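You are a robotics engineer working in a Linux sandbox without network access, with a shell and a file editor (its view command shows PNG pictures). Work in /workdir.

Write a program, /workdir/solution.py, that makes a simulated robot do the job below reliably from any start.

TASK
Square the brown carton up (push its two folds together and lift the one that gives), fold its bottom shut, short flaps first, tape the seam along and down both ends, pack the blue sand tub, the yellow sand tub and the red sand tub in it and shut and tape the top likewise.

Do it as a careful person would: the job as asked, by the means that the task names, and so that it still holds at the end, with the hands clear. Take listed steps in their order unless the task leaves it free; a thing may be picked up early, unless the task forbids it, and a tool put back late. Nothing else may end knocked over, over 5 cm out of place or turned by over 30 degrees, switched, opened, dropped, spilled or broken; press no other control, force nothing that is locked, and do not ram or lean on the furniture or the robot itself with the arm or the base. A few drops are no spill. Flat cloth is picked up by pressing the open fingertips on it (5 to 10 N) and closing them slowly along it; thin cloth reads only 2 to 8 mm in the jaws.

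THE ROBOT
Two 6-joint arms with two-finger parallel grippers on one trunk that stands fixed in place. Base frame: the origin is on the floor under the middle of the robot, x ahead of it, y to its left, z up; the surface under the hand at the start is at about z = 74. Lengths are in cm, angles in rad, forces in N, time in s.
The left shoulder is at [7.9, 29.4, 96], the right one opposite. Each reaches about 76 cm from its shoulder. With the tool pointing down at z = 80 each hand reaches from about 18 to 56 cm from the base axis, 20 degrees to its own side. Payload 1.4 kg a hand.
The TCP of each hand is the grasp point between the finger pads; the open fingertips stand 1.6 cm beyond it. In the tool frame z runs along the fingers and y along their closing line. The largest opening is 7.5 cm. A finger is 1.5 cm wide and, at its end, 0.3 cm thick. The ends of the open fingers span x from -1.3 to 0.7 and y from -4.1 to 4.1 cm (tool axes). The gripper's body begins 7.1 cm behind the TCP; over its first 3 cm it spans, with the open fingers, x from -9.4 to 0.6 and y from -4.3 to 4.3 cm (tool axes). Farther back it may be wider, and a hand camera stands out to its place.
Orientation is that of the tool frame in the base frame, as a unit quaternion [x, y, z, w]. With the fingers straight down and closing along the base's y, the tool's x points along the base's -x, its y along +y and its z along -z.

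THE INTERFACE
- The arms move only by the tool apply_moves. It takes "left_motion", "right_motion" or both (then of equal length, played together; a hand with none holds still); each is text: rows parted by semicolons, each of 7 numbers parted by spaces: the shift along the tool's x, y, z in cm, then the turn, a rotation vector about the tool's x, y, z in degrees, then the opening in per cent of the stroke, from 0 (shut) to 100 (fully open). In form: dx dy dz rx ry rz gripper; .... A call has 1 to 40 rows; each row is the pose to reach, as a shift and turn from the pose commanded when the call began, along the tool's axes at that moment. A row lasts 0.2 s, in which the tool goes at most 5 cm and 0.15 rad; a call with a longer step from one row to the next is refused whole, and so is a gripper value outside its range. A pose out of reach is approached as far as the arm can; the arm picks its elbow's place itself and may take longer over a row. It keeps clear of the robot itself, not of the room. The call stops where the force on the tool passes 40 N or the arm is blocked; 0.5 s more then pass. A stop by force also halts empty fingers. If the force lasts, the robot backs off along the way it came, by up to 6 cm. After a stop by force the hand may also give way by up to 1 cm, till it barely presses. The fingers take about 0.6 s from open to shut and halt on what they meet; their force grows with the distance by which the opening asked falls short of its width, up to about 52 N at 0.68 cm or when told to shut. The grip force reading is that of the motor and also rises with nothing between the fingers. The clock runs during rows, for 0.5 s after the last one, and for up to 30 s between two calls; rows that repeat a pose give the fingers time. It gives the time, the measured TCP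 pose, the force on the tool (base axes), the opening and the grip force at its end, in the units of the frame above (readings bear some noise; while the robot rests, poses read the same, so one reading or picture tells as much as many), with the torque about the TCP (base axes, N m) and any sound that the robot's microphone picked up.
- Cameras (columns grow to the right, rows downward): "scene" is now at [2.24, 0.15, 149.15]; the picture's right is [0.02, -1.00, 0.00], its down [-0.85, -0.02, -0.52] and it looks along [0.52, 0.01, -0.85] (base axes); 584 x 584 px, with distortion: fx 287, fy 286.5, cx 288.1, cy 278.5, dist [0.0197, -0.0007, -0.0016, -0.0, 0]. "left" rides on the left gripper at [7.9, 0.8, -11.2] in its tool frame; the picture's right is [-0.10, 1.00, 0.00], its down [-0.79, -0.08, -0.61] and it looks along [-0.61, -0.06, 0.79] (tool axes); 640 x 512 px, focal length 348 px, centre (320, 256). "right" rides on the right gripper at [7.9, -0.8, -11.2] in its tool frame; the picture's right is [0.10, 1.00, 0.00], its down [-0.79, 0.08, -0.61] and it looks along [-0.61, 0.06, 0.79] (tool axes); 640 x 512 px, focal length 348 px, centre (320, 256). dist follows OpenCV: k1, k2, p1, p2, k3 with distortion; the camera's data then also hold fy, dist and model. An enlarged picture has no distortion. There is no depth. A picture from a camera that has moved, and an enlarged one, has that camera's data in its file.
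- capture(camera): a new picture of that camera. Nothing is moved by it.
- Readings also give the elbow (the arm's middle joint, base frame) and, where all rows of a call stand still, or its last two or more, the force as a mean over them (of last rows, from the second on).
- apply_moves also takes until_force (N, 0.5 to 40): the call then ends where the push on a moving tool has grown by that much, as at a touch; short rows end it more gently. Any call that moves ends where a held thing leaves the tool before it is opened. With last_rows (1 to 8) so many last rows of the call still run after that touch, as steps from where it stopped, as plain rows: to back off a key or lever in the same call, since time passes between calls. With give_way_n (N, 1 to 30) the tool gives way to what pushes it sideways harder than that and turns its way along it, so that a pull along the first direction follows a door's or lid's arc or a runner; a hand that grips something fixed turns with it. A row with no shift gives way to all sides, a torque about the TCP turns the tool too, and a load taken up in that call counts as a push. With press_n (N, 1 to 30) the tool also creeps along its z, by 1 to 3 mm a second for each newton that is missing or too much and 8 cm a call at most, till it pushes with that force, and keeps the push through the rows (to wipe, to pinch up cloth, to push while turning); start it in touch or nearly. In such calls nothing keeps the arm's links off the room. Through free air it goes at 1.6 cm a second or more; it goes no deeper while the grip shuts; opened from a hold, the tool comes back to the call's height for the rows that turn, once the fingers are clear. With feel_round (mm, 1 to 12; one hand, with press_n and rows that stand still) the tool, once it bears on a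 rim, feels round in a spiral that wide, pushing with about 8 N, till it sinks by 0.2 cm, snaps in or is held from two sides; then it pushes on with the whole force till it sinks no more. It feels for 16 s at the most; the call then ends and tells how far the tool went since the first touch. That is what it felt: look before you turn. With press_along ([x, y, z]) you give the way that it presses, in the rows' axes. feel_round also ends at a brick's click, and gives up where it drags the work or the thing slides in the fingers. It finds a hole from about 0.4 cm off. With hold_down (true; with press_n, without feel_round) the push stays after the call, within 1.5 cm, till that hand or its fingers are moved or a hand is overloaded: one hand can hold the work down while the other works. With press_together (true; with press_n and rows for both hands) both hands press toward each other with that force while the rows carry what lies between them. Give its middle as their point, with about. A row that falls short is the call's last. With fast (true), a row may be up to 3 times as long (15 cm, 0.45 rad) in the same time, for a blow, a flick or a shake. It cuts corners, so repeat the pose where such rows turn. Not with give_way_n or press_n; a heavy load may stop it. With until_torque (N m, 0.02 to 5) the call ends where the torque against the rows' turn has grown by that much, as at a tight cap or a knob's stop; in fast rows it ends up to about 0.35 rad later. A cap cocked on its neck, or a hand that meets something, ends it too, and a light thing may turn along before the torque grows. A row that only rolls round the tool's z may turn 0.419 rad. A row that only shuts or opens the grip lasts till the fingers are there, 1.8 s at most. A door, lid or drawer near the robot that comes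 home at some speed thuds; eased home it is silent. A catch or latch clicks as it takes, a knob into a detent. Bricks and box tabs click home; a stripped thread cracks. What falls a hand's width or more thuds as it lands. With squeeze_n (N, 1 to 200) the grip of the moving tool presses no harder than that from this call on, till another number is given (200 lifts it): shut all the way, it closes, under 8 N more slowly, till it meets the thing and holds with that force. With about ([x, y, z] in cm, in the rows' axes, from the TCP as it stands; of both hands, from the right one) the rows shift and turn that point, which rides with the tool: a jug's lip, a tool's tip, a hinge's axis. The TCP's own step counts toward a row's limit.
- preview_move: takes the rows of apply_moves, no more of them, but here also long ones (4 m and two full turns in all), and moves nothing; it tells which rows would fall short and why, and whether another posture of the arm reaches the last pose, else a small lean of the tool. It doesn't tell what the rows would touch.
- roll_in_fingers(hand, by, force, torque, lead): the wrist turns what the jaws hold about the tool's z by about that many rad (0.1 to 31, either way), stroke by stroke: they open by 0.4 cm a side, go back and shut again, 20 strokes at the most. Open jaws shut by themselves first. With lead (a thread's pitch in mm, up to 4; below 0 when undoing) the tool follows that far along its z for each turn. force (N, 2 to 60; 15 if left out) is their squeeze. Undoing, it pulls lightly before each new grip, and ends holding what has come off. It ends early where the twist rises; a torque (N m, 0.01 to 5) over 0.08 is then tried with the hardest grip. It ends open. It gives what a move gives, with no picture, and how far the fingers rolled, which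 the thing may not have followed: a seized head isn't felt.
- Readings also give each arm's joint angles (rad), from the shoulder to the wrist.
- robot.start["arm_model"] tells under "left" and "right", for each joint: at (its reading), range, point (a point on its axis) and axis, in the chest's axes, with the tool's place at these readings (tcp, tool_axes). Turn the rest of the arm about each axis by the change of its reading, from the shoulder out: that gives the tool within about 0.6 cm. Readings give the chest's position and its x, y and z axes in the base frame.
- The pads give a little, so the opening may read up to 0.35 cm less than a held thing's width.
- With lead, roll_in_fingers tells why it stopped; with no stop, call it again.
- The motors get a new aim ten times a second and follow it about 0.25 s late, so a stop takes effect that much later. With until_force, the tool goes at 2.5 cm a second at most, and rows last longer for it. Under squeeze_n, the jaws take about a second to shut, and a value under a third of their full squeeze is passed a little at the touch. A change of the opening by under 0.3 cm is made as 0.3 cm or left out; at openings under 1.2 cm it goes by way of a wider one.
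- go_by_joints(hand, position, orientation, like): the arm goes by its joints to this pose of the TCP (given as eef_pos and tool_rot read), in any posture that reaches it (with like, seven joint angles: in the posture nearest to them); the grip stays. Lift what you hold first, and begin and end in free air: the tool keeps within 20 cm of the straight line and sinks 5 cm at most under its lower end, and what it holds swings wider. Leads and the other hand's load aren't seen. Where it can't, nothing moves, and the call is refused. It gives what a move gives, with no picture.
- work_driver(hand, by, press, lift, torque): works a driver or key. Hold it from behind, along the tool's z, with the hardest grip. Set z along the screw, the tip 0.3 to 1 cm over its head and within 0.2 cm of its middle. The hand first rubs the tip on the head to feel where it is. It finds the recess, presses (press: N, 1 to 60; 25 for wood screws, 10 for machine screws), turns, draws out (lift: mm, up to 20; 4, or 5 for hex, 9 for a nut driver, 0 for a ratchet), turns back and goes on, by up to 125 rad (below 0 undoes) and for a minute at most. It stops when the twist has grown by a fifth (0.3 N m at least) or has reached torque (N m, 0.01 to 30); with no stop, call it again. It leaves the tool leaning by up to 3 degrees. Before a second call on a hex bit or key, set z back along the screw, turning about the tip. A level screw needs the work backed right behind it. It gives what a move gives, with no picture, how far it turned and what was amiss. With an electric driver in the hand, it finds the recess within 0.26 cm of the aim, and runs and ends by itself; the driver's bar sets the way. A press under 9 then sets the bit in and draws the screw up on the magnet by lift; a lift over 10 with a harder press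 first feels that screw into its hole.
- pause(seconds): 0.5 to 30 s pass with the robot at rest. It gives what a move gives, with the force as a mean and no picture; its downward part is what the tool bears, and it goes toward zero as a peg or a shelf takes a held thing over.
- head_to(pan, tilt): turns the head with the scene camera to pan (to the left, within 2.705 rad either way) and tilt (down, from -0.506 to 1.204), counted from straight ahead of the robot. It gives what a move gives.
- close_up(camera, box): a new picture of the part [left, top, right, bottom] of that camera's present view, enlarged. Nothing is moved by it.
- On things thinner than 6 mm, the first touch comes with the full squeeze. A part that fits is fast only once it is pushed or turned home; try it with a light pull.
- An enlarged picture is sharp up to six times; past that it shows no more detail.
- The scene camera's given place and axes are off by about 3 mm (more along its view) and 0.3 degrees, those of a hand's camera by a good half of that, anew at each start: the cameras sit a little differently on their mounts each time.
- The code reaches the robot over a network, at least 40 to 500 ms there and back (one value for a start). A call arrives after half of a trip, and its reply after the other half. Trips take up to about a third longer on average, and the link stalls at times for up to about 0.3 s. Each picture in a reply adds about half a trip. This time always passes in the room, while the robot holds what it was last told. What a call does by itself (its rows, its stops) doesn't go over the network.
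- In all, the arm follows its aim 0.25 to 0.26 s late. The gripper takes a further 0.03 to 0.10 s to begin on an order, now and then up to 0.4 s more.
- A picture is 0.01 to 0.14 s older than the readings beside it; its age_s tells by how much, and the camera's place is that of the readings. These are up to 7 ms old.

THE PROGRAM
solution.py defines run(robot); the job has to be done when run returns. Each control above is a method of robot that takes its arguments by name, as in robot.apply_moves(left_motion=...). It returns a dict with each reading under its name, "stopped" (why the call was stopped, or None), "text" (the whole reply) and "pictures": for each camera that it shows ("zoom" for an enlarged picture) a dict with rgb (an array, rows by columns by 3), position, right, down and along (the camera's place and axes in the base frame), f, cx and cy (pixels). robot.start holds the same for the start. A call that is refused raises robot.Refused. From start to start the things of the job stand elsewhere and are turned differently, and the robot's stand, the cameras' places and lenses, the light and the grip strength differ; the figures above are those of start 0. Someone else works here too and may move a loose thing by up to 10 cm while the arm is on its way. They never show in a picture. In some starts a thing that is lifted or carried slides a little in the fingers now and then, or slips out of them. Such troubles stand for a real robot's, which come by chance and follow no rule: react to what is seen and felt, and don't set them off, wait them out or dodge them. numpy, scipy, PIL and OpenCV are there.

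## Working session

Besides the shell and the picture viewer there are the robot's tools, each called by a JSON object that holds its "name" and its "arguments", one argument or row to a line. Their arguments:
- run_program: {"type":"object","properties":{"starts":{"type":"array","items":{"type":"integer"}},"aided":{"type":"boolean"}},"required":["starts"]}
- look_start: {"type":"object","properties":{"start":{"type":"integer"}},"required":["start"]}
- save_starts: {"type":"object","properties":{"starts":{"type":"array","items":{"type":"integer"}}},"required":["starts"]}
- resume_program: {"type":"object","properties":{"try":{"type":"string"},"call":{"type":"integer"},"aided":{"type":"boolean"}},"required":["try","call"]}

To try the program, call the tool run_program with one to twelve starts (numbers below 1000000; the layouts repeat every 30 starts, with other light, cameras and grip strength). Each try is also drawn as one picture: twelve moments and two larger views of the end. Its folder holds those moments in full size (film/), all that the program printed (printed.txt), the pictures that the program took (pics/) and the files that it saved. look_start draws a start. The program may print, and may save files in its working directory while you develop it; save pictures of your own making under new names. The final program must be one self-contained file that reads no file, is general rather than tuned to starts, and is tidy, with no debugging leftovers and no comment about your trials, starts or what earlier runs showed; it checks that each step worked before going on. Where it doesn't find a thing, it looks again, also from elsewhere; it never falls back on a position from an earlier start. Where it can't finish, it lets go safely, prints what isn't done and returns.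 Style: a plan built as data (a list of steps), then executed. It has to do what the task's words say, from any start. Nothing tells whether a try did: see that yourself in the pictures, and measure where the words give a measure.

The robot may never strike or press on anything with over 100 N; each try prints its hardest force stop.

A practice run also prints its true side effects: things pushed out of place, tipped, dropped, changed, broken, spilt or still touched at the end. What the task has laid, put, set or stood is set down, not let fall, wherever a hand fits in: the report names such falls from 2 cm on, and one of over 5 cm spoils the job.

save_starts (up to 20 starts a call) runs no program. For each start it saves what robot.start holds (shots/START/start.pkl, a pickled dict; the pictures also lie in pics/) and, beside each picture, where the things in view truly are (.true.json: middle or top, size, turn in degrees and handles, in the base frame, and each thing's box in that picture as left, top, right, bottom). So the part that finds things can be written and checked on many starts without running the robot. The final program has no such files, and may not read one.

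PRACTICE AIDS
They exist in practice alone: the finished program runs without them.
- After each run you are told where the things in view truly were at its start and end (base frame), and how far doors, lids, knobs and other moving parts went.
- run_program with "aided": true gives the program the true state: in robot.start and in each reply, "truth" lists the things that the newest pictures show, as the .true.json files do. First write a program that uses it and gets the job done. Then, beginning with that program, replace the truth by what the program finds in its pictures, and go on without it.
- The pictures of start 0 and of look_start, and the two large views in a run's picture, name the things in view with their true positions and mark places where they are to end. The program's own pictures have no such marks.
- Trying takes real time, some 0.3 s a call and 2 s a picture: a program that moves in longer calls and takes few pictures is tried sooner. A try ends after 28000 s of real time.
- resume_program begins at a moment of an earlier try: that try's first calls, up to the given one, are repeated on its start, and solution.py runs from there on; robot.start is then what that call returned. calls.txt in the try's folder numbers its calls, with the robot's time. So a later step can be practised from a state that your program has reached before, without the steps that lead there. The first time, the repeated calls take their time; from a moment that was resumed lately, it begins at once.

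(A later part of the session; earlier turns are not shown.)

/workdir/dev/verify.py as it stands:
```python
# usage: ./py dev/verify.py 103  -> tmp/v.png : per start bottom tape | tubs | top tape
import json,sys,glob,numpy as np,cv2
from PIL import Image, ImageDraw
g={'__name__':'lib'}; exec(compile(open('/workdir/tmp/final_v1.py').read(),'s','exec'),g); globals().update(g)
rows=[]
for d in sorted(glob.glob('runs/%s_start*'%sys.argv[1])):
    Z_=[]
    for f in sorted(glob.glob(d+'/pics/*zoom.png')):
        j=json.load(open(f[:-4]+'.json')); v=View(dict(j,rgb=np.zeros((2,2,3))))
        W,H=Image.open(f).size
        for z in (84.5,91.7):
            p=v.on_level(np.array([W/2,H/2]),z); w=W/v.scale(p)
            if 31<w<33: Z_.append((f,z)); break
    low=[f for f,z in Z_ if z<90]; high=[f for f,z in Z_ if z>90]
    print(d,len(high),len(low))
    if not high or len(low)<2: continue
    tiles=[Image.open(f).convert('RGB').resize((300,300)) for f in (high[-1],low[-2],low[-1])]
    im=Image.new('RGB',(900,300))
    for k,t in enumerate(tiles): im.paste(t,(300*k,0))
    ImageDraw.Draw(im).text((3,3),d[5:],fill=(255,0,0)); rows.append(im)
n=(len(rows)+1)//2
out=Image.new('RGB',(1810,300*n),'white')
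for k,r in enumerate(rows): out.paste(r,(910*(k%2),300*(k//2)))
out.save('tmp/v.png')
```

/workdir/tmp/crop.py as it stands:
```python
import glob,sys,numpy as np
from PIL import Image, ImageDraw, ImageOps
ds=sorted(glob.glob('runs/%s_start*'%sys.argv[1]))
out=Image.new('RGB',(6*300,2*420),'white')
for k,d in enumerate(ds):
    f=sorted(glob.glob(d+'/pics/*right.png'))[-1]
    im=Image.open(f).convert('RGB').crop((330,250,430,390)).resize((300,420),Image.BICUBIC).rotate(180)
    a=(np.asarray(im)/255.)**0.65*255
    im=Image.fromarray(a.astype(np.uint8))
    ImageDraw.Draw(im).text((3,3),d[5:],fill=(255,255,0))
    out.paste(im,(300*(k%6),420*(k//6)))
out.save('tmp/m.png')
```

{"name": "run_program", "arguments": {
  "starts": [152,153,154,155,156,157,158,159,160]
}}

```text
start 152: the program ran to its end; ended at 1330 s after 614 calls; force stops 0; side effects: none; picture: runs/113_start152/film.png
truly, at the start (base frame, cm): brown carton middle [51.5, -18.0, 74.2], turned -82.0 degrees; blue sand tub middle [49.7, 15.9, 76.5], turned -125.0 degrees; brown carton inside top [47.1, -18.6, 81.8], turned -82.0 degrees; yellow sand tub middle [49.7, 6.1, 76.5], turned -88.0 degrees; red sand tub middle [57.8, 11.7, 76.5], turned -119.0 degrees; brown carton left bottom flap middle [42.6, -15.7, 74.8], turned to 0.0 degrees (shut 90.0, open 0.0); brown carton front bottom flap middle [42.7, -19.2, 74.2], turned to 0.0 degrees (shut 90.0, open 0.0); brown carton left wall middle [51.0, -14.6, 74.8], turned to 2.0 degrees (shut 90.0, open 0.0); brown carton back bottom flap middle [44.7, -34.1, 75.1], turned to 0.0 degrees (shut 90.0, open 0.0); brown carton back wall middle [53.5, -32.9, 75.1], turned to 178.0 degrees (shut 90.0, open 0.0); brown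 carton left top flap middle [59.4, -13.4, 74.8], turned to 0.0 degrees (shut 90.0, open 0.0); brown carton front top flap middle [60.3, -16.8, 74.2], turned to 0.0 degrees (shut 90.0, open 0.0); folded yellow t-shirt middle [56.8, 35.8, 77.1], turned -89.0 degrees; brown carton back top flap middle [62.3, -31.7, 75.1], turned to 0.0 degrees (shut 90.0, open 0.0); folded yellow t-shirt middle [57.9, 35.1, 75.0], turned -91.0 degrees; order tray middle [52.2, 10.2, 74.6], turned -107.0 degrees
truly, at the end (base frame, cm): brown carton middle [56.4, -17.1, 79.2], turned -50.0 degrees; red sand tub middle [54.2, -27.7, 76.8], turned -135.0 degrees; brown carton back wall middle [44.8, -27.1, 79.2], turned to 91.2 degrees (shut 90.0, open 0.0); brown carton back top flap middle [47.7, -24.6, 84.3], turned to 90.2 degrees (shut 90.0, open 0.0); folded yellow t-shirt middle [56.8, 35.8, 77.1], turned -89.0 degrees; folded yellow t-shirt middle [57.9, 35.1, 75.0], turned -91.0 degrees; brown carton right top flap middle [55.3, -27.8, 83.9], turned to 89.9 degrees (shut 90.0, open 0.0); brown carton left top flap middle [46.0, -16.3, 83.9], turned to 89.9 degrees (shut 90.0, open 0.0)
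truly, parts that move: brown carton left bottom flap turns from 90 (shut) to 0 (open) degrees: 0 at the start, 0 to 144.4 on the way, 89.7 at the end; brown carton front bottom flap turns from 90 (shut) to 0 (open) degrees: 0 at the start, -35.6 to 90.3 on the way, 89.9 at the end; brown carton left wall turns from 90 (shut) to 0 (open) degrees: 2 at the start, 2 to 135 on the way, 88.8 at the end; brown carton back bottom flap turns from 90 (shut) to 0 (open) degrees: 0 at the start, -18.4 to 90.3 on the way, 90 at the end; brown carton back wall turns from 90 (shut) to 0 (open) degrees: 178 at the start, 45 to 178 on the way, 91.2 at the end; brown carton left top flap turns from 90 (shut) to 0 (open) degrees: 0 at the start, 0 to 125.9 on the way, 89.9 at the end; brown carton front top flap turns from 90 (shut) to 0 (open) degrees: 0 at the start, -20.3 to 90.3 on the way, 90.2 at the end; brown carton back top flap turns from 90 (shut) to 0 (open) degrees: 0 at the start, -34.1 to 90.3 on the way, 90.2 at the end
The carton is packed and taped.

start 153: the program ran to its end; ended at 1215 s after 612 calls; force stops 0; side effects: none; picture: runs/113_start153/film.png
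truly, at the start (base frame, cm): blue sand tub middle [47.4, 14.1, 76.5], turned -96.0 degrees; brown carton inside top [43.6, -16.5, 81.8], turned -98.0 degrees; yellow sand tub middle [52.2, 5.6, 76.5], turned -58.0 degrees; red sand tub middle [56.6, 14.4, 76.5], turned -89.0 degrees; brown carton left bottom flap middle [40.1, -12.4, 74.8], turned to 0.0 degrees (shut 90.0, open 0.0); brown carton front bottom flap middle [39.2, -15.9, 74.2], turned to 0.0 degrees (shut 90.0, open 0.0); brown carton back bottom flap middle [37.0, -30.7, 75.1], turned to 0.0 degrees (shut 90.0, open 0.0); folded yellow t-shirt middle [51.8, 35.8, 77.1], turned -89.0 degrees; brown carton left wall middle [48.5, -13.7, 74.8], turned to 2.0 degrees (shut 90.0, open 0.0); folded yellow t-shirt middle [52.9, 35.1, 75.0], turned -91.0 degrees; brown carton back wall middle [45.8, -32.0, 75.1], turned to 178.0 degrees (shut 90.0, open 0.0); brown carton left top flap middle [56.9, -14.9, 74.8], turned to 0.0 degrees (shut 90.0, open 0.0); brown carton front top flap middle [56.8, -18.5, 74.2], turned to 0.0 degrees (shut 90.0, open 0.0); brown carton back top flap middle [54.6, -33.3, 75.1], turned to 0.0 degrees (shut 90.0, open 0.0); order tray middle [52.3, 10.4, 74.6], turned -77.0 degrees
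truly, at the end (base frame, cm): red sand tub middle [51.7, -26.9, 76.8], turned -161.0 degrees; brown carton back wall middle [42.0, -27.0, 79.2], turned to 91.1 degrees (shut 90.0, open 0.0); folded yellow t-shirt middle [51.8, 35.8, 77.1], turned -89.0 degrees; brown carton back top flap middle [44.8, -24.5, 84.3], turned to 90.2 degrees (shut 90.0, open 0.0); folded yellow t-shirt middle [52.9, 35.1, 75.0], turned -91.0 degrees; brown carton right top flap middle [52.5, -27.3, 83.9], turned to 89.9 degrees (shut 90.0, open 0.0); brown carton left top flap middle [42.8, -16.3, 83.9], turned to 89.9 degrees (shut 90.0, open 0.0); brown carton right wall middle [55.1, -30.1, 79.2], turned to 88.9 degrees (shut 90.0, open 0.0); red tape gun middle [56.4, -53.7, 76.9], turned 0.0 degrees; brown carton front top flap middle [50.4, -19.1, 84.3], turned to 90.2 degrees (shut 90.0, open 0.0)
truly, parts that move: brown carton left bottom flap turns from 90 (shut) to 0 (open) degrees: 0 at the start, 0 to 145.5 on the way, 89.7 at the end; brown carton front bottom flap turns from 90 (shut) to 0 (open) degrees: 0 at the start, -34.6 to 90.3 on the way, 89.9 at the end; brown carton back bottom flap turns from 90 (shut) to 0 (open) degrees: 0 at the start, -20.6 to 90.3 on the way, 90 at the end; brown carton left wall turns from 90 (shut) to 0 (open) degrees: 2 at the start, 2 to 135 on the way, 88.9 at the end; brown carton back wall turns from 90 (shut) to 0 (open) degrees: 178 at the start, 45 to 178 on the way, 91.1 at the end; brown carton left top flap turns from 90 (shut) to 0 (open) degrees: 0 at the start, 0 to 120.2 on the way, 89.9 at the end; brown carton front top flap turns from 90 (shut) to 0 (open) degrees: 0 at the start, -20.7 to 90.3 on the way, 90.2 at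 the end; brown carton back top flap turns from 90 (shut) to 0 (open) degrees: 0 at the start, -34 to 90.3 on the way, 90.2 at the end
The carton is packed and taped.

start 154: the program ran to its end; ended at 1559 s after 644 calls; force stops 0; side effects: none; picture: runs/113_start154/film.png
truly, at the start (base frame, cm): brown carton middle [47.2, -16.1, 74.2], turned -82.0 degrees; blue sand tub middle [51.9, 14.1, 76.5], turned -112.0 degrees; brown carton inside top [42.8, -16.7, 81.8], turned -82.0 degrees; yellow sand tub middle [54.1, 4.5, 76.5], turned -75.0 degrees; red sand tub middle [60.8, 11.9, 76.5], turned -105.0 degrees; brown carton left bottom flap middle [38.3, -13.8, 74.8], turned to 0.0 degrees (shut 90.0, open 0.0); brown carton front bottom flap middle [38.4, -17.3, 74.2], turned to 0.0 degrees (shut 90.0, open 0.0); brown carton back bottom flap middle [40.4, -32.2, 75.1], turned to 0.0 degrees (shut 90.0, open 0.0); brown carton left wall middle [46.7, -12.6, 74.8], turned to 2.0 degrees (shut 90.0, open 0.0); brown carton back wall middle [49.2, -30.9, 75.1], turned to 178.0 degrees (shut 90.0, open 0.0); brown carton left top flap middle [55.2, -11.5, 74.8], turned to 0.0 degrees (shut 90.0, open 0.0); brown carton front top flap middle [56.0, -14.9, 74.2], turned to 0.0 degrees (shut 90.0, open 0.0); order tray middle [55.6, 9.1, 74.6], turned -93.0 degrees; brown carton back top flap middle [58.0, -29.7, 75.1], turned to 0.0 degrees (shut 90.0, open 0.0); folded yellow t-shirt middle [51.8, 35.8, 77.1], turned -89.0 degrees; folded yellow t-shirt middle [52.9, 35.1, 75.0], turned -91.0 degrees
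truly, at the end (base frame, cm): red sand tub middle [51.1, -27.1, 76.8], turned -138.0 degrees; brown carton back wall middle [41.8, -27.0, 79.2], turned to 91.1 degrees (shut 90.0, open 0.0); folded yellow t-shirt middle [51.8, 35.8, 77.1], turned -89.0 degrees; brown carton back top flap middle [44.7, -24.5, 84.3], turned to 90.2 degrees (shut 90.0, open 0.0); folded yellow t-shirt middle [52.9, 35.1, 75.0], turned -91.0 degrees; brown carton right top flap middle [52.3, -27.4, 83.9], turned to 89.9 degrees (shut 90.0, open 0.0); brown carton back bottom flap middle [44.7, -24.5, 74.2], turned to 90.0 degrees (shut 90.0, open 0.0); brown carton left top flap middle [42.7, -16.2, 83.9], turned to 89.9 degrees (shut 90.0, open 0.0); brown carton right wall middle [54.8, -30.3, 79.2], turned to 88.9 degrees (shut 90.0, open 0.0)
truly, parts that move: brown carton left bottom flap turns from 90 (shut) to 0 (open) degrees: 0 at the start, 0 to 145.3 on the way, 89.7 at the end; brown carton front bottom flap turns from 90 (shut) to 0 (open) degrees: 0 at the start, -35.4 to 90.3 on the way, 89.9 at the end; brown carton back bottom flap turns from 90 (shut) to 0 (open) degrees: 0 at the start, -18.8 to 90.3 on the way, 90 at the end; brown carton left wall turns from 90 (shut) to 0 (open) degrees: 2 at the start, 2 to 135 on the way, 88.9 at the end; brown carton back wall turns from 90 (shut) to 0 (open) degrees: 178 at the start, 45 to 178 on the way, 91.1 at the end; brown carton left top flap turns from 90 (shut) to 0 (open) degrees: 0 at the start, 0 to 125.1 on the way, 89.9 at the end; brown carton front top flap turns from 90 (shut) to 0 (open) degrees: 0 at the start, -23.1 to 90.3 on the way, 90.2 at the end; brown carton back top flap turns from 90 (shut) to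 0 (open) degrees: 0 at the start, -34.2 to 90.3 on the way, 90.2 at the end
Trouble with "tape the bottom": a move was stopped: stopped in row 23 (right hand): the held thing left the tool; the commanded pose is now the measured one.
Trouble with "pack the red tub": a move was stopped: stopped in row 4 (right hand): the held thing left the tool; the commanded pose is now the measured one.
The carton is packed and taped.

start 155: the program ran to its end; ended at 1270 s after 616 calls; force stops 0; side effects: none; picture: runs/113_start155/film.png
truly, at the start (base frame, cm): brown carton middle [42.8, -6.4, 74.2], turned -90.0 degrees; blue sand tub middle [47.8, 23.9, 76.5], turned -122.0 degrees; brown carton inside top [38.3, -6.4, 81.8], turned -90.0 degrees; yellow sand tub middle [48.4, 14.1, 76.5], turned -85.0 degrees; red sand tub middle [56.2, 20.2, 76.5], turned -116.0 degrees; brown carton front bottom flap middle [33.9, -6.4, 74.2], turned to 0.0 degrees (shut 90.0, open 0.0); brown carton left bottom flap middle [34.3, -2.9, 74.8], turned to 0.0 degrees (shut 90.0, open 0.0); brown carton left wall middle [42.8, -2.9, 74.8], turned to 2.0 degrees (shut 90.0, open 0.0); brown carton back bottom flap middle [34.0, -21.4, 75.1], turned to 0.0 degrees (shut 90.0, open 0.0); brown carton back wall middle [42.9, -21.4, 75.1], turned to 178.0 degrees (shut 90.0, open 0.0); order tray middle [50.6, 18.4, 74.6], turned -104.0 degrees; brown carton left top flap middle [51.3, -2.8, 74.8], turned to 0.0 degrees (shut 90.0, open 0.0); brown carton front top flap middle [51.7, -6.3, 74.2], turned to 0.0 degrees (shut 90.0, open 0.0); brown carton back top flap middle [51.7, -21.3, 75.1], turned to 0.0 degrees (shut 90.0, open 0.0); folded yellow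 t-shirt middle [46.8, 45.8, 77.1], turned -89.0 degrees; folded yellow t-shirt middle [47.9, 45.1, 75.0], turned -91.0 degrees
truly, at the end (base frame, cm): brown carton middle [54.4, -8.4, 79.2], turned -51.0 degrees; red sand tub middle [52.2, -19.0, 76.8], turned 161.0 degrees; folded yellow t-shirt middle [46.8, 45.8, 77.1], turned -89.0 degrees; folded yellow t-shirt middle [47.9, 45.1, 75.0], turned -91.0 degrees; tea towel middle [47.7, -63.9, 76.1], its own corners [[36.5, -64.5, 74.1], [45.6, -68.7, 74.1], [60.5, -66.2, 74.1], [46.2, -66.6, 79.9]], 20% lying open; brown carton back wall middle [42.7, -18.4, 79.2], turned to 91.2 degrees (shut 90.0, open 0.0); order tray middle [50.6, 18.4, 74.6], turned -104.0 degrees; brown carton back top flap middle [45.6, -16.0, 84.3], turned to 90.1 degrees (shut 90.0, open 0.0)
truly, parts that move: brown carton front bottom flap turns from 90 (shut) to 0 (open) degrees: 0 at the start, -35.1 to 90.3 on the way, 89.9 at the end; brown carton left bottom flap turns from 90 (shut) to 0 (open) degrees: 0 at the start, 0 to 145.1 on the way, 89.7 at the end; brown carton left wall turns from 90 (shut) to 0 (open) degrees: 2 at the start, 2 to 135 on the way, 88.8 at the end; brown carton back bottom flap turns from 90 (shut) to 0 (open) degrees: 0 at the start, -18.6 to 90.3 on the way, 90 at the end; brown carton back wall turns from 90 (shut) to 0 (open) degrees: 178 at the start, 45 to 178 on the way, 91.2 at the end; brown carton left top flap turns from 90 (shut) to 0 (open) degrees: 0 at the start, 0 to 123.1 on the way, 89.9 at the end; brown carton front top flap turns from 90 (shut) to 0 (open) degrees: 0 at the start, -20.8 to 90.2 on the way, 90.2 at the end; brown carton back top flap turns from 90 (shut)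 to 0 (open) degrees: 0 at the start, -34 to 90.2 on the way, 90.1 at the end
The carton is packed and taped.

start 156: the program ran to its end; ended at 1407 s after 624 calls; force stops 0; side effects: none; picture: runs/113_start156/film.png
truly, at the start (base frame, cm): brown carton middle [46.3, -19.6, 74.2], turned -61.0 degrees; blue sand tub middle [49.0, 15.4, 76.5], turned -114.0 degrees; brown carton inside top [42.4, -21.8, 81.8], turned -61.0 degrees; yellow sand tub middle [50.9, 5.8, 76.5], turned -77.0 degrees; red sand tub middle [57.8, 12.9, 76.5], turned -107.0 degrees; brown carton left bottom flap middle [37.2, -20.6, 74.8], turned to 0.0 degrees (shut 90.0, open 0.0); brown carton front bottom flap middle [38.5, -23.9, 74.2], turned to 0.0 degrees (shut 90.0, open 0.0); brown carton left wall middle [44.6, -16.5, 74.8], turned to 2.0 degrees (shut 90.0, open 0.0); brown carton back bottom flap middle [45.7, -37.0, 75.1], turned to 0.0 degrees (shut 90.0, open 0.0); brown carton left top flap middle [52.1, -12.5, 74.8], turned to 0.0 degrees (shut 90.0, open 0.0); brown carton front top flap middle [54.1, -15.4, 74.2], turned to 0.0 degrees (shut 90.0, open 0.0); brown carton back wall middle [53.5, -32.8, 75.1], turned to 178.0 degrees (shut 90.0, open 0.0); folded yellow t-shirt middle [51.8, 35.8, 77.1], turned -89.0 degrees; brown carton back top flap middle [61.3, -28.5, 75.1], turned to 0.0 degrees (shut 90.0, open 0.0); folded yellow t-shirt middle [52.9, 35.1, 75.0], turned -91.0 degrees; order tray middle [52.5, 10.4, 74.6], turned -95.0 degrees
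truly, at the end (base frame, cm): red sand tub middle [51.1, -27.4, 77.2], turned -75.0 degrees; brown carton back wall middle [41.5, -27.1, 79.2], turned to 91.2 degrees (shut 90.0, open 0.0); folded yellow t-shirt middle [51.8, 35.8, 77.1], turned -89.0 degrees; brown carton back top flap middle [44.4, -24.6, 84.3], turned to 90.2 degrees (shut 90.0, open 0.0); folded yellow t-shirt middle [52.9, 35.1, 75.0], turned -91.0 degrees; brown carton right top flap middle [52.0, -27.7, 83.9], turned to 89.9 degrees (shut 90.0, open 0.0); brown carton back bottom flap middle [44.4, -24.6, 74.2], turned to 90.0 degrees (shut 90.0, open 0.0); brown carton left top flap middle [42.5, -16.4, 83.9], turned to 89.9 degrees (shut 90.0, open 0.0); brown carton right wall middle [54.5, -30.6, 79.2], turned to 88.8 degrees (shut 90.0, open 0.0); brown carton front top flap middle [50.1, -19.4, 84.3], turned to 90.2 degrees (shut 90.0, open 0.0)
truly, parts that move: brown carton left bottom flap turns from 90 (shut) to 0 (open) degrees: 0 at the start, 0 to 145.8 on the way, 89.7 at the end; brown carton front bottom flap turns from 90 (shut) to 0 (open) degrees: 0 at the start, -35.2 to 90.3 on the way, 89.9 at the end; brown carton left wall turns from 90 (shut) to 0 (open) degrees: 2 at the start, 2 to 135 on the way, 88.8 at the end; brown carton back bottom flap turns from 90 (shut) to 0 (open) degrees: 0 at the start, -19.3 to 90.3 on the way, 90 at the end; brown carton left top flap turns from 90 (shut) to 0 (open) degrees: 0 at the start, 0 to 123.7 on the way, 89.9 at the end; brown carton front top flap turns from 90 (shut) to 0 (open) degrees: 0 at the start, -22.3 to 90.3 on the way, 90.2 at the end; brown carton back wall turns from 90 (shut) to 0 (open) degrees: 178 at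 the start, 45 to 178 on the way, 91.2 at the end; brown carton back top flap turns from 90 (shut) to 0 (open) degrees: 0 at the start, -34.4 to 90.3 on the way, 90.2 at the end
Trouble with "pack the red tub": a move was stopped: stopped in row 10 (left hand): the held thing left the tool; the commanded pose is now the measured one.
The carton is packed and taped.

start 157: the program ran to its end; ended at 1289 s after 617 calls; force stops 0; side effects: none; picture: runs/113_start157/film.png
truly, at the start (base frame, cm): blue sand tub middle [48.8, 14.2, 76.5], turned -99.0 degrees; brown carton inside top [38.5, -17.4, 81.8], turned -100.0 degrees; yellow sand tub middle [53.1, 5.4, 76.5], turned -62.0 degrees; red sand tub middle [58.0, 14.1, 76.5], turned -92.0 degrees; brown carton front bottom flap middle [34.1, -16.6, 74.2], turned to 0.0 degrees (shut 90.0, open 0.0); brown carton left bottom flap middle [35.1, -13.2, 74.8], turned to 0.0 degrees (shut 90.0, open 0.0); brown carton back bottom flap middle [31.4, -31.3, 75.1], turned to 0.0 degrees (shut 90.0, open 0.0); brown carton left wall middle [43.5, -14.7, 74.8], turned to 2.0 degrees (shut 90.0, open 0.0); brown carton back wall middle [40.2, -32.9, 75.1], turned to 178.0 degrees (shut 90.0, open 0.0); brown carton front top flap middle [51.6, -19.8, 74.2], turned to 0.0 degrees (shut 90.0, open 0.0); brown carton left top flap middle [51.8, -16.3, 74.8], turned to 0.0 degrees (shut 90.0, open 0.0); brown carton back top flap middle [48.9, -34.5, 75.1], turned to 0.0 degrees (shut 90.0, open 0.0); folded yellow t-shirt middle [46.8, 35.8, 77.1], turned -89.0 degrees; folded yellow t-shirt middle [47.9, 35.1, 75.0], turned -91.0 degrees; order tray middle [53.5, 10.3, 74.6], turned -80.0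 degrees; red tape gun middle [58.1, -51.0, 76.9], turned -2.0 degrees
truly, at the end (base frame, cm): red sand tub middle [51.2, -27.3, 76.8], turned -136.0 degrees; folded yellow t-shirt middle [46.8, 35.8, 77.1], turned -89.0 degrees; folded yellow t-shirt middle [47.9, 35.1, 75.0], turned -91.0 degrees; brown carton back wall middle [41.5, -27.1, 79.2], turned to 91.2 degrees (shut 90.0, open 0.0); brown carton back top flap middle [44.4, -24.6, 84.3], turned to 90.2 degrees (shut 90.0, open 0.0); brown carton right top flap middle [52.0, -27.5, 83.9], turned to 89.9 degrees (shut 90.0, open 0.0); brown carton back bottom flap middle [44.4, -24.6, 74.2], turned to 90.0 degrees (shut 90.0, open 0.0); brown carton left top flap middle [42.4, -16.3, 83.9], turned to 89.9 degrees (shut 90.0, open 0.0); tea towel middle [47.7, -73.9, 76.1], its own corners [[36.5, -74.5, 74.1], [45.6, -78.7, 74.1], [60.5, -76.2, 74.1], [46.2, -76.6, 79.9]], 20% lying open; brown carton right wall middle [54.6, -30.3, 79.2], turned to 88.8 degrees (shut 90.0, open 0.0); brown carton front top flap middle [50.0, -19.2, 84.3], turned to 90.2 degrees (shut 90.0, open 0.0)
truly, parts that move: brown carton front bottom flap turns from 90 (shut) to 0 (open) degrees: 0 at the start, -35.7 to 90.3 on the way, 89.9 at the end; brown carton left bottom flap turns from 90 (shut) to 0 (open) degrees: 0 at the start, 0 to 145.7 on the way, 89.7 at the end; brown carton back bottom flap turns from 90 (shut) to 0 (open) degrees: 0 at the start, -18.8 to 90.3 on the way, 90 at the end; brown carton left wall turns from 90 (shut) to 0 (open) degrees: 2 at the start, 2 to 135 on the way, 88.8 at the end; brown carton back wall turns from 90 (shut) to 0 (open) degrees: 178 at the start, 45 to 178 on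 the way, 91.2 at the end; brown carton front top flap turns from 90 (shut) to 0 (open) degrees: 0 at the start, -20.7 to 90.3 on the way, 90.2 at the end; brown carton left top flap turns from 90 (shut) to 0 (open) degrees: 0 at the start, 0 to 126.9 on the way, 89.9 at the end; brown carton back top flap turns from 90 (shut) to 0 (open) degrees: 0 at the start, -34.2 to 90.3 on the way, 90.2 at the end
The carton is packed and taped.

start 158: the program ran to its end; ended at 1305 s after 618 calls; force stops 0; side effects: none; picture: runs/113_start158/film.png
truly, at the start (base frame, cm): blue sand tub middle [51.2, 20.7, 76.5], turned -102.0 degrees; brown carton inside top [48.2, -12.2, 81.8], turned -88.0 degrees; yellow sand tub middle [55.1, 11.7, 76.5], turned -65.0 degrees; red sand tub middle [60.4, 20.0, 76.5], turned -95.0 degrees; brown carton left bottom flap middle [44.0, -8.9, 74.8], turned to 0.0 degrees (shut 90.0, open 0.0); brown carton front bottom flap middle [43.8, -12.4, 74.2], turned to 0.0 degrees (shut 90.0, open 0.0); folded yellow t-shirt middle [56.8, 40.8, 77.1], turned -89.0 degrees; folded yellow t-shirt middle [57.9, 40.1, 75.0], turned -91.0 degrees; brown carton back bottom flap middle [44.4, -27.4, 75.1], turned to 0.0 degrees (shut 90.0, open 0.0); brown carton left wall middle [52.5, -8.5, 74.8], turned to 2.0 degrees (shut 90.0, open 0.0); brown carton back wall middle [53.2, -27.0, 75.1], turned to 178.0 degrees (shut 90.0, open 0.0); brown carton left top flap middle [61.0, -8.2, 74.8], turned to 0.0 degrees (shut 90.0, open 0.0); brown carton front top flap middle [61.5, -11.7, 74.2], turned to 0.0 degrees (shut 90.0, open 0.0)
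truly, at the end (base frame, cm): brown carton middle [56.1, -16.3, 79.2], turned -49.0 degrees; red sand tub middle [54.4, -26.9, 76.8], turned -135.0 degrees; brown carton back wall middle [44.7, -26.6, 79.2], turned to 91.1 degrees (shut 90.0, open 0.0); brown carton back top flap middle [47.6, -24.1, 84.3], turned to 90.2 degrees (shut 90.0, open 0.0); folded yellow t-shirt middle [56.8, 40.8, 77.1], turned -89.0 degrees; folded yellow t-shirt middle [57.9, 40.1, 75.0], turned -91.0 degrees; brown carton right top flap middle [55.2, -27.0, 83.9], turned to 89.9 degrees (shut 90.0, open 0.0); brown carton left top flap middle [45.6, -15.8, 83.9], turned to 89.9 degrees (shut 90.0, open 0.0)
truly, parts that move: brown carton left bottom flap turns from 90 (shut) to 0 (open) degrees: 0 at the start, 0 to 146 on the way, 89.7 at the end; brown carton front bottom flap turns from 90 (shut) to 0 (open) degrees: 0 at the start, -35.2 to 90.3 on the way, 89.9 at the end; brown carton back bottom flap turns from 90 (shut) to 0 (open) degrees: 0 at the start, -19 to 90.3 on the way, 90 at the end; brown carton left wall turns from 90 (shut) to 0 (open) degrees: 2 at the start, 2 to 135 on the way, 88.9 at the end; brown carton back wall turns from 90 (shut) to 0 (open) degrees: 178 at the start, 45 to 178 on the way, 91.1 at the end; brown carton left top flap turns from 90 (shut) to 0 (open) degrees: 0 at the start, 0 to 126.4 on the way, 89.9 at the end; brown carton front top flap turns from 90 (shut) to 0 (open) degrees: 0 at the start, -24.4 to 90.3 on the way, 90.2 at the end; brown carton back top flap turns from 90 (shut) to 0 (open) degrees: 0 at the start, -33.9 to 90.3 on the way, 90.2 at the end
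The carton is packed and taped.

start 159: the program ran to its end; ended at 1355 s after 704 calls; force stops 0; side effects: none; picture: runs/113_start159/film.png
truly, at the start (base frame, cm): brown carton middle [46.4, -23.1, 74.2], turned -98.0 degrees; blue sand tub middle [49.4, 8.3, 76.5], turned -108.0 degrees; brown carton inside top [42.0, -22.4, 81.8], turned -98.0 degrees; yellow sand tub middle [52.3, -1.1, 76.5], turned -70.0 degrees; red sand tub middle [58.4, 6.8, 76.5], turned -101.0 degrees; brown carton left bottom flap middle [38.5, -18.3, 74.8], turned to 0.0 degrees (shut 90.0, open 0.0); brown carton front bottom flap middle [37.6, -21.8, 74.2], turned to 0.0 degrees (shut 90.0, open 0.0); brown carton left wall middle [46.9, -19.6, 74.8], turned to 2.0 degrees (shut 90.0, open 0.0); brown carton back bottom flap middle [35.4, -36.6, 75.1], turned to 0.0 degrees (shut 90.0, open 0.0); brown carton back wall middle [44.2, -37.9, 75.1], turned to 178.0 degrees (shut 90.0, open 0.0); brown carton left top flap middle [55.3, -20.8, 74.8], turned to 0.0 degrees (shut 90.0, open 0.0); brown carton front top flap middle [55.2, -24.4, 74.2], turned to 0.0 degrees (shut 90.0, open 0.0); order tray middle [53.5, 3.7, 74.6], turned -89.0 degrees; brown carton back top flap middle [53.0, -39.2, 75.1], turned to 0.0 degrees (shut 90.0, open 0.0); folded yellow t-shirt middle [51.8, 30.8, 77.1], turned -89.0 degrees; folded yellow t-shirt middle [52.9, 30.1, 75.0], turned -91.0 degrees
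truly, at the end (base frame, cm): brown carton middle [53.5, -16.7, 79.2], turned -49.0 degrees; red sand tub middle [51.8, -27.3, 76.8], turned -122.0 degrees; brown carton back wall middle [42.0, -26.9, 79.2], turned to 91.1 degrees (shut 90.0, open 0.0); brown carton back top flap middle [44.9, -24.4, 84.3], turned to 90.2 degrees (shut 90.0, open 0.0); folded yellow t-shirt middle [51.8, 30.8, 77.1], turned -89.0 degrees; folded yellow t-shirt middle [52.9, 30.1, 75.0], turned -91.0 degrees; brown carton right top flap middle [52.5, -27.4, 83.9], turned to 89.9 degrees (shut 90.0, open 0.0); brown carton back bottom flap middle [44.9, -24.4, 74.2], turned to 90.0 degrees (shut 90.0, open 0.0); brown carton left top flap middle [43.0, -16.1, 83.9], turned to 89.9 degrees (shut 90.0, open 0.0); brown carton right wall middle [55.0, -30.3, 79.2], turned to 88.9 degrees (shut 90.0, open 0.0)
truly, parts that move: brown carton left bottom flap turns from 90 (shut) to 0 (open) degrees: 0 at the start, 0 to 146.4 on the way, 89.7 at the end; brown carton front bottom flap turns from 90 (shut) to 0 (open) degrees: 0 at the start, -34.9 to 90.3 on the way, 89.9 at the end; brown carton left wall turns from 90 (shut) to 0 (open) degrees: 2 at the start, 2 to 135 on the way, 88.9 at the end; brown carton back bottom flap turns from 90 (shut) to 0 (open) degrees: 0 at the start, -18.4 to 90.3 on the way, 90 at the end; brown carton back wall turns from 90 (shut) to 0 (open) degrees: 178 at the start, 45 to 178 on the way, 91.1 at the end; brown carton left top flap turns from 90 (shut) to 0 (open) degrees: 0 at the start, 0 to 125.5 on the way, 89.9 at the end; brown carton front top flap turns from 90 (shut) to 0 (open) degrees: 0 at the start, -22.5 to 90.3 on the way, 90.3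 at the end; brown carton back top flap turns from 90 (shut) to 0 (open) degrees: 0 at the start, -34 to 90.3 on the way, 90.2 at the end
Trouble with "tape the bottom": a move was stopped: stopped in row 3 (right hand): the held thing left the tool; the commanded pose is now the measured one.
Trouble with "put the gun back": a move was stopped: stopped in row 4 (right hand): the held thing left the tool; the commanded pose is now the measured one.
The carton is packed and taped.

start 160: the program ran to its end; ended at 1458 s after 660 calls; force stops 0; side effects: none; picture: runs/113_start160/film.png
truly, at the start (base frame, cm): blue sand tub middle [43.2, 20.3, 76.5], turned -99.0 degrees; brown carton inside top [37.0, -14.4, 81.8], turned -96.0 degrees; yellow sand tub middle [47.5, 11.5, 76.5], turned -62.0 degrees; red sand tub middle [52.3, 20.1, 76.5], turned -93.0 degrees; folded yellow t-shirt middle [46.8, 40.8, 77.1], turned -89.0 degrees; brown carton left bottom flap middle [33.4, -10.5, 74.8], turned to 0.0 degrees (shut 90.0, open 0.0); brown carton front bottom flap middle [32.6, -13.9, 74.2], turned to 0.0 degrees (shut 90.0, open 0.0); folded yellow t-shirt middle [47.9, 40.1, 75.0], turned -91.0 degrees; brown carton left wall middle [41.8, -11.4, 74.8], turned to 2.0 degrees (shut 90.0, open 0.0); brown carton back bottom flap middle [31.1, -28.9, 75.1], turned to 0.0 degrees (shut 90.0, open 0.0); brown carton left top flap middle [50.2, -12.2, 74.8], turned to 0.0 degrees (shut 90.0, open 0.0); brown carton back wall middle [39.9, -29.8, 75.1], turned to 178.0 degrees (shut 90.0, open 0.0); brown carton front top flap middle [50.3, -15.8, 74.2], turned to 0.0 degrees (shut 90.0, open 0.0); brown carton back top flap middle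 [48.7, -30.7, 75.1], turned to 0.0 degrees (shut 90.0, open 0.0); white dish middle [67.5, 43.0, 75.1], turned -90.0 degrees; order tray middle [47.9, 16.3, 74.6], turned -81.0 degrees
truly, at the end (base frame, cm): red sand tub middle [50.9, -27.3, 76.8], turned 142.0 degrees; folded yellow t-shirt middle [46.8, 40.8, 77.1], turned -89.0 degrees; folded yellow t-shirt middle [47.9, 40.1, 75.0], turned -91.0 degrees; brown carton back wall middle [41.2, -26.8, 79.2], turned to 91.1 degrees (shut 90.0, open 0.0); brown carton back top flap middle [44.1, -24.3, 84.3], turned to 90.2 degrees (shut 90.0, open 0.0); tea towel middle [47.9, -68.9, 75.8], its own corners [[36.3, -69.6, 74.1], [45.6, -73.7, 74.1], [61.1, -71.3, 74.1], [47.4, -71.5, 80.1]], 20% lying open; red tape gun middle [52.6, -51.6, 76.9], turned -11.0 degrees; brown carton right top flap middle [51.7, -27.5, 83.9], turned to 89.9 degrees (shut 90.0, open 0.0); brown carton back bottom flap middle [44.1, -24.3, 74.2], turned to 90.0 degrees (shut 90.0, open 0.0); brown carton left top flap middle [42.3, -16.1, 83.9], turned to 89.9 degrees (shut 90.0, open 0.0); order tray middle [47.9, 16.3, 74.6], turned -81.0 degrees; brown carton right wall middle [54.1, -30.4, 79.2], turned to 88.9 degrees (shut 90.0, open 0.0)
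truly, parts that move: brown carton left bottom flap turns from 90 (shut) to 0 (open) degrees: 0 at the start, 0 to 145.8 on the way, 89.7 at the end; brown carton front bottom flap turns from 90 (shut) to 0 (open) degrees: 0 at the start, -34.4 to 90.3 on the way, 89.9 at the end; brown carton left wall turns from 90 (shut) to 0 (open) degrees: 2 at the start, 2 to 135 on the way, 88.9 at the end; brown carton back bottom flap turns from 90 (shut) to 0 (open) degrees: 0 at the start, -19.7 to 90.3 on the way, 90 at the end; brown carton left top flap turns from 90 (shut) to 0 (open) degrees: 0 at the start, 0 to 125 on the way, 89.9 at the end; brown carton back wall turns from 90 (shut) to 0 (open) degrees: 178 at the start, 45 to 178 on the way, 91.1 at the end; brown carton front top flap turns from 90 (shut) to 0 (open) degrees: 0 at the start, -23.1 to 90.3 on the way, 90.3 at the end; brown carton back top flap turns from 90 (shut) to 0 (open) degrees: 0 at the start, -33.6 to 90.3 on the way, 90.2 at the end
Trouble with "pack the blue tub": a move was stopped: stopped in row 4 (left hand): the held thing left the tool; the commanded pose is now the measured one.
Trouble with "pack the blue tub": a move was stopped: stopped in row 5 (right hand): the held thing left the tool; the commanded pose is now the measured one.
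The carton is packed and taped.
```

```bash
cd /workdir; ./py dev/verify.py 113; ./py tmp/crop.py 113
```

```text
runs/113_start152 3 6
runs/113_start153 3 6
runs/113_start154 3 7
runs/113_start155 3 6
runs/113_start156 3 7
runs/113_start157 3 5
runs/113_start158 3 6
runs/113_start159 4 7
runs/113_start160 3 8
```

View /workdir/tmp/v.png

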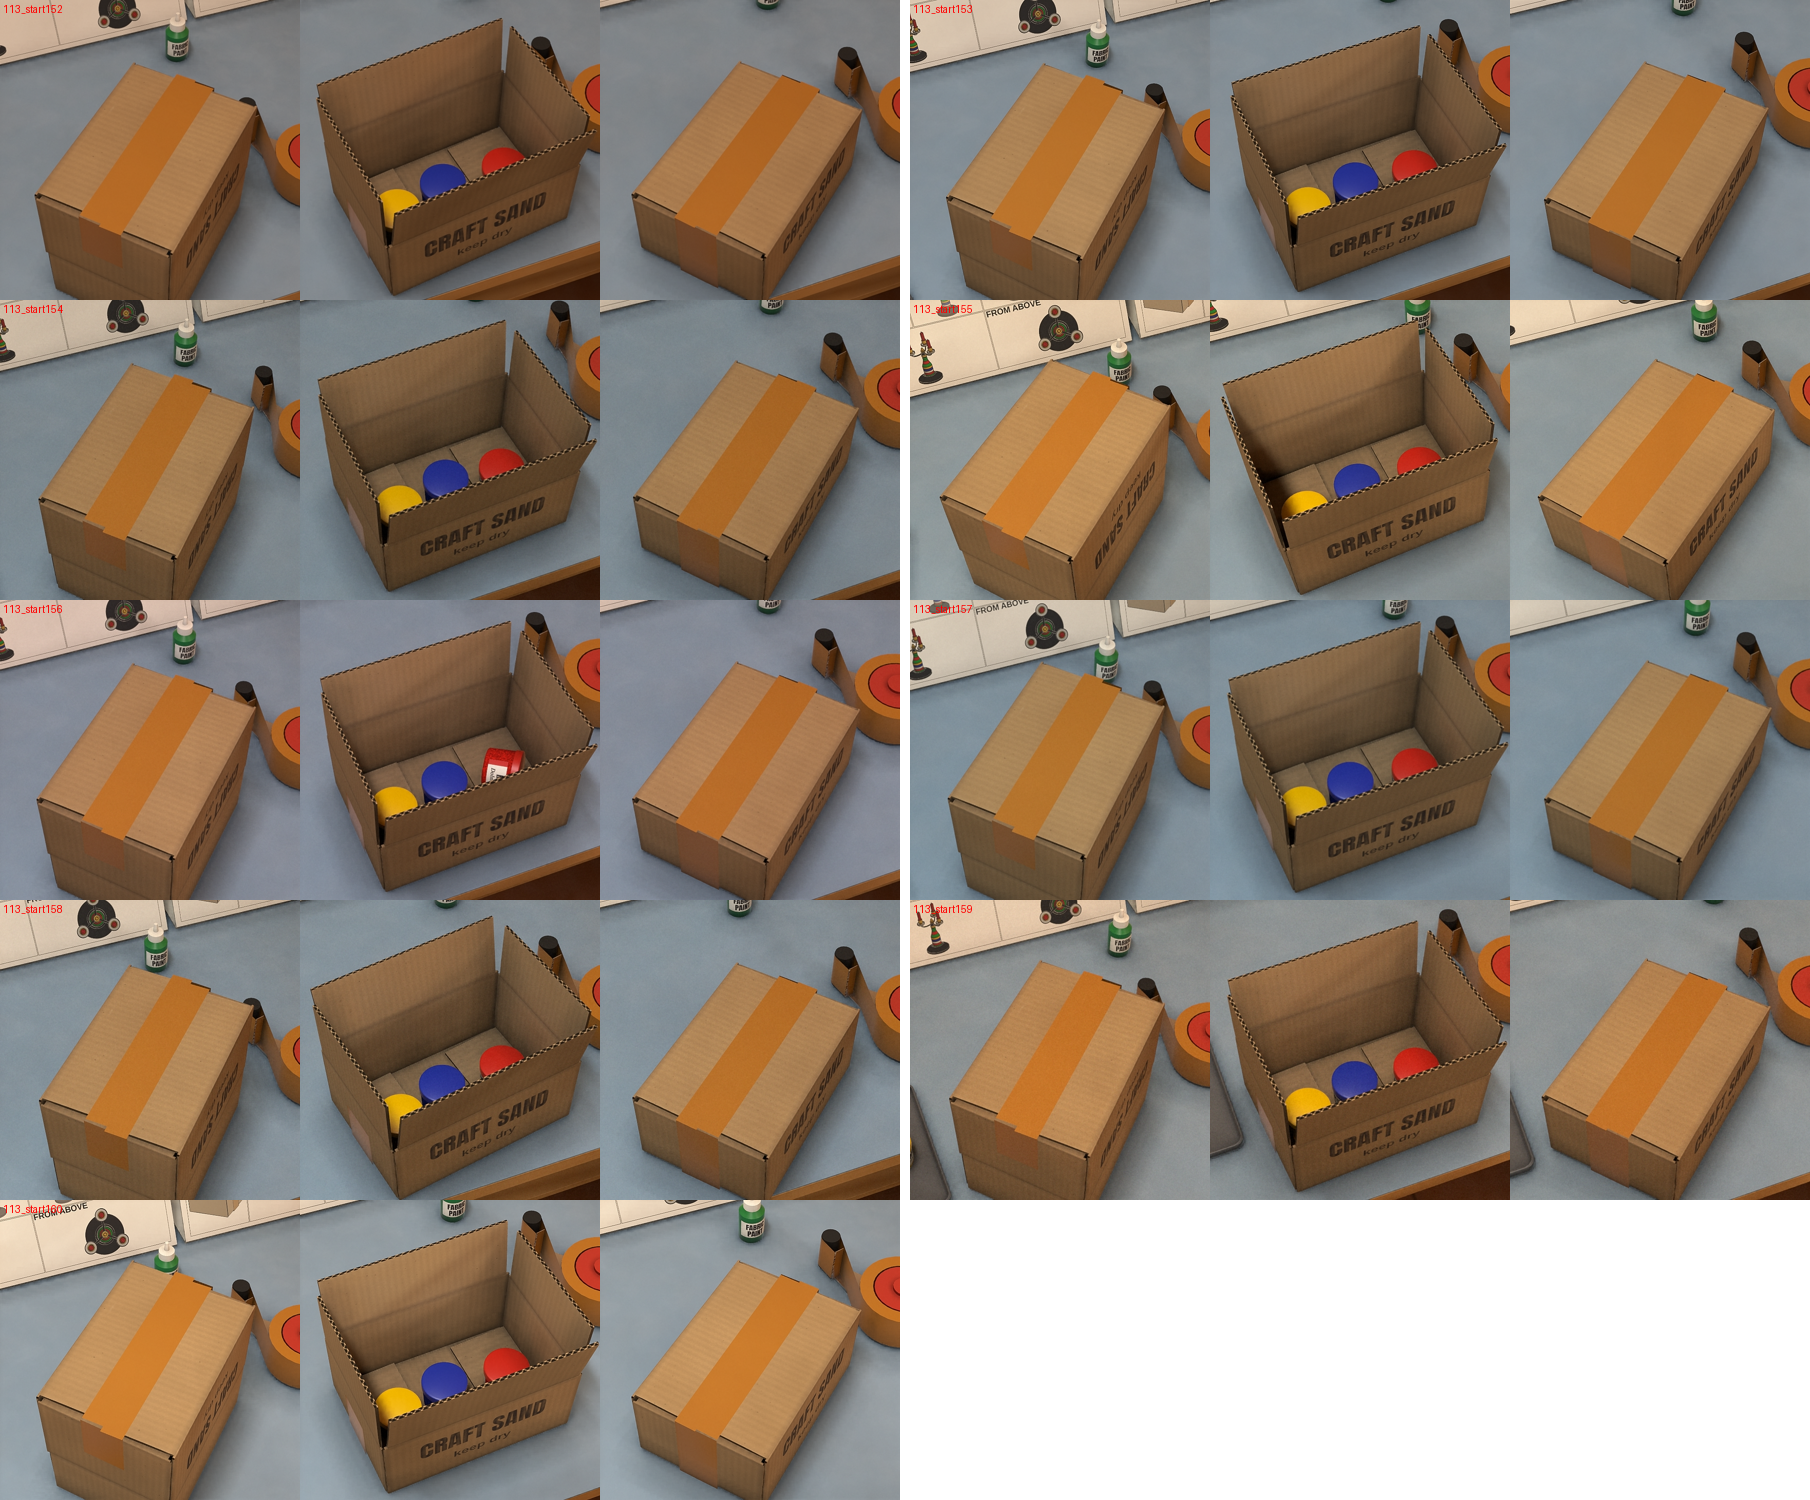

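View /workdir/tmp/m.png

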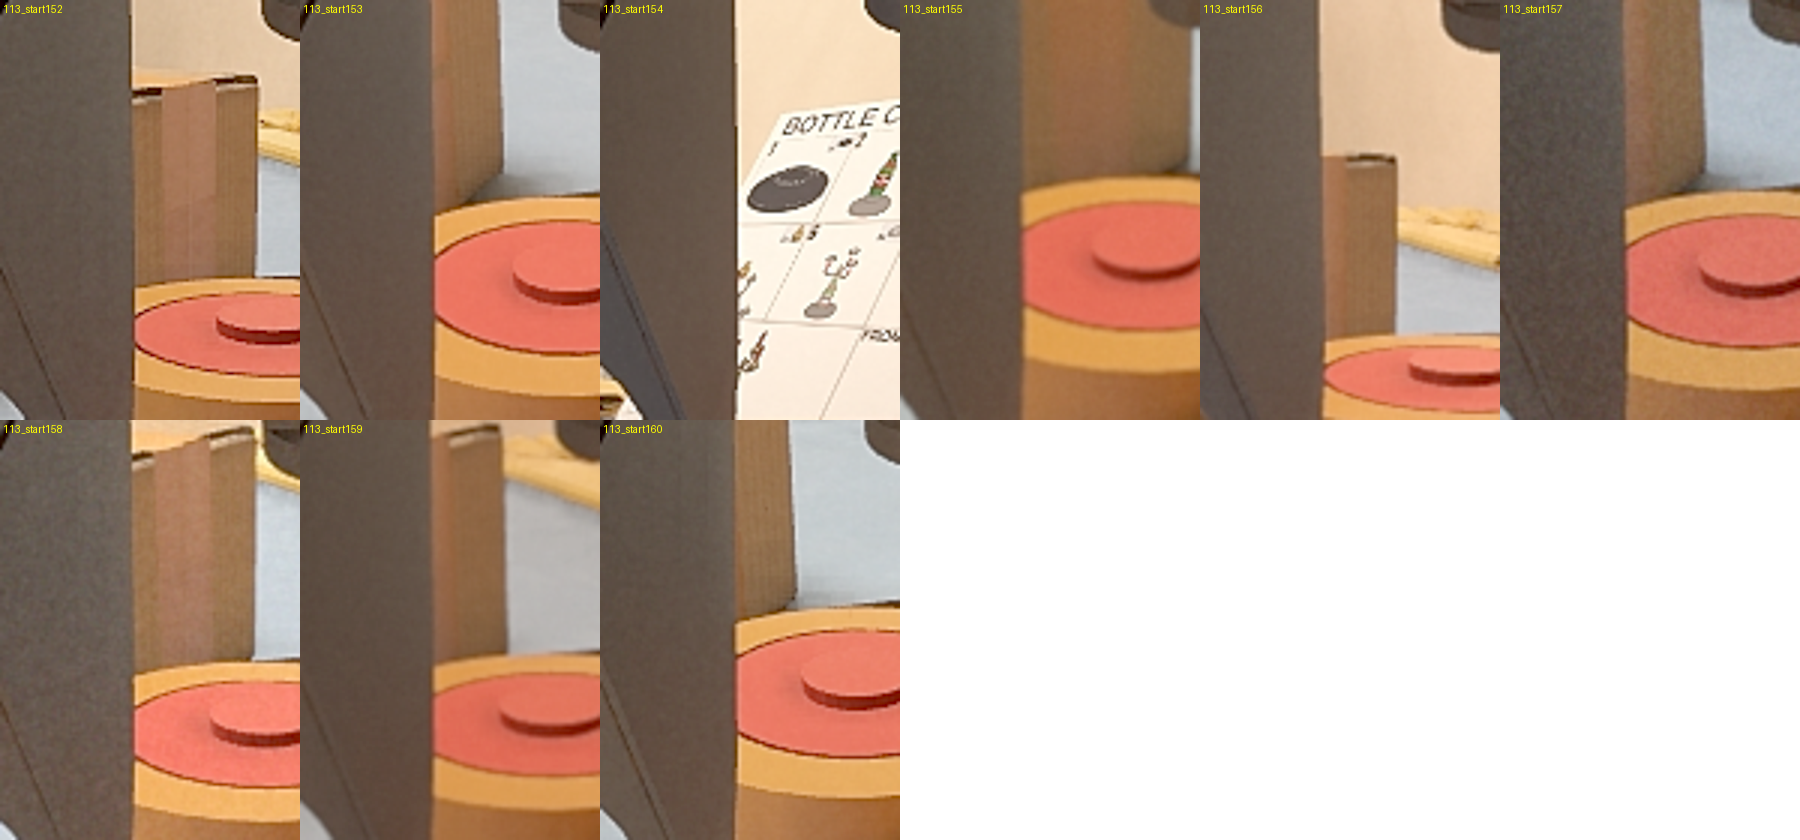

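```bash
cd /workdir; md5sum solution.py tmp/final_v2.py
```

```text
60b4cd46daa7c5952c57a6527c75c713  solution.py
60b4cd46daa7c5952c57a6527c75c713  tmp/final_v2.py
```

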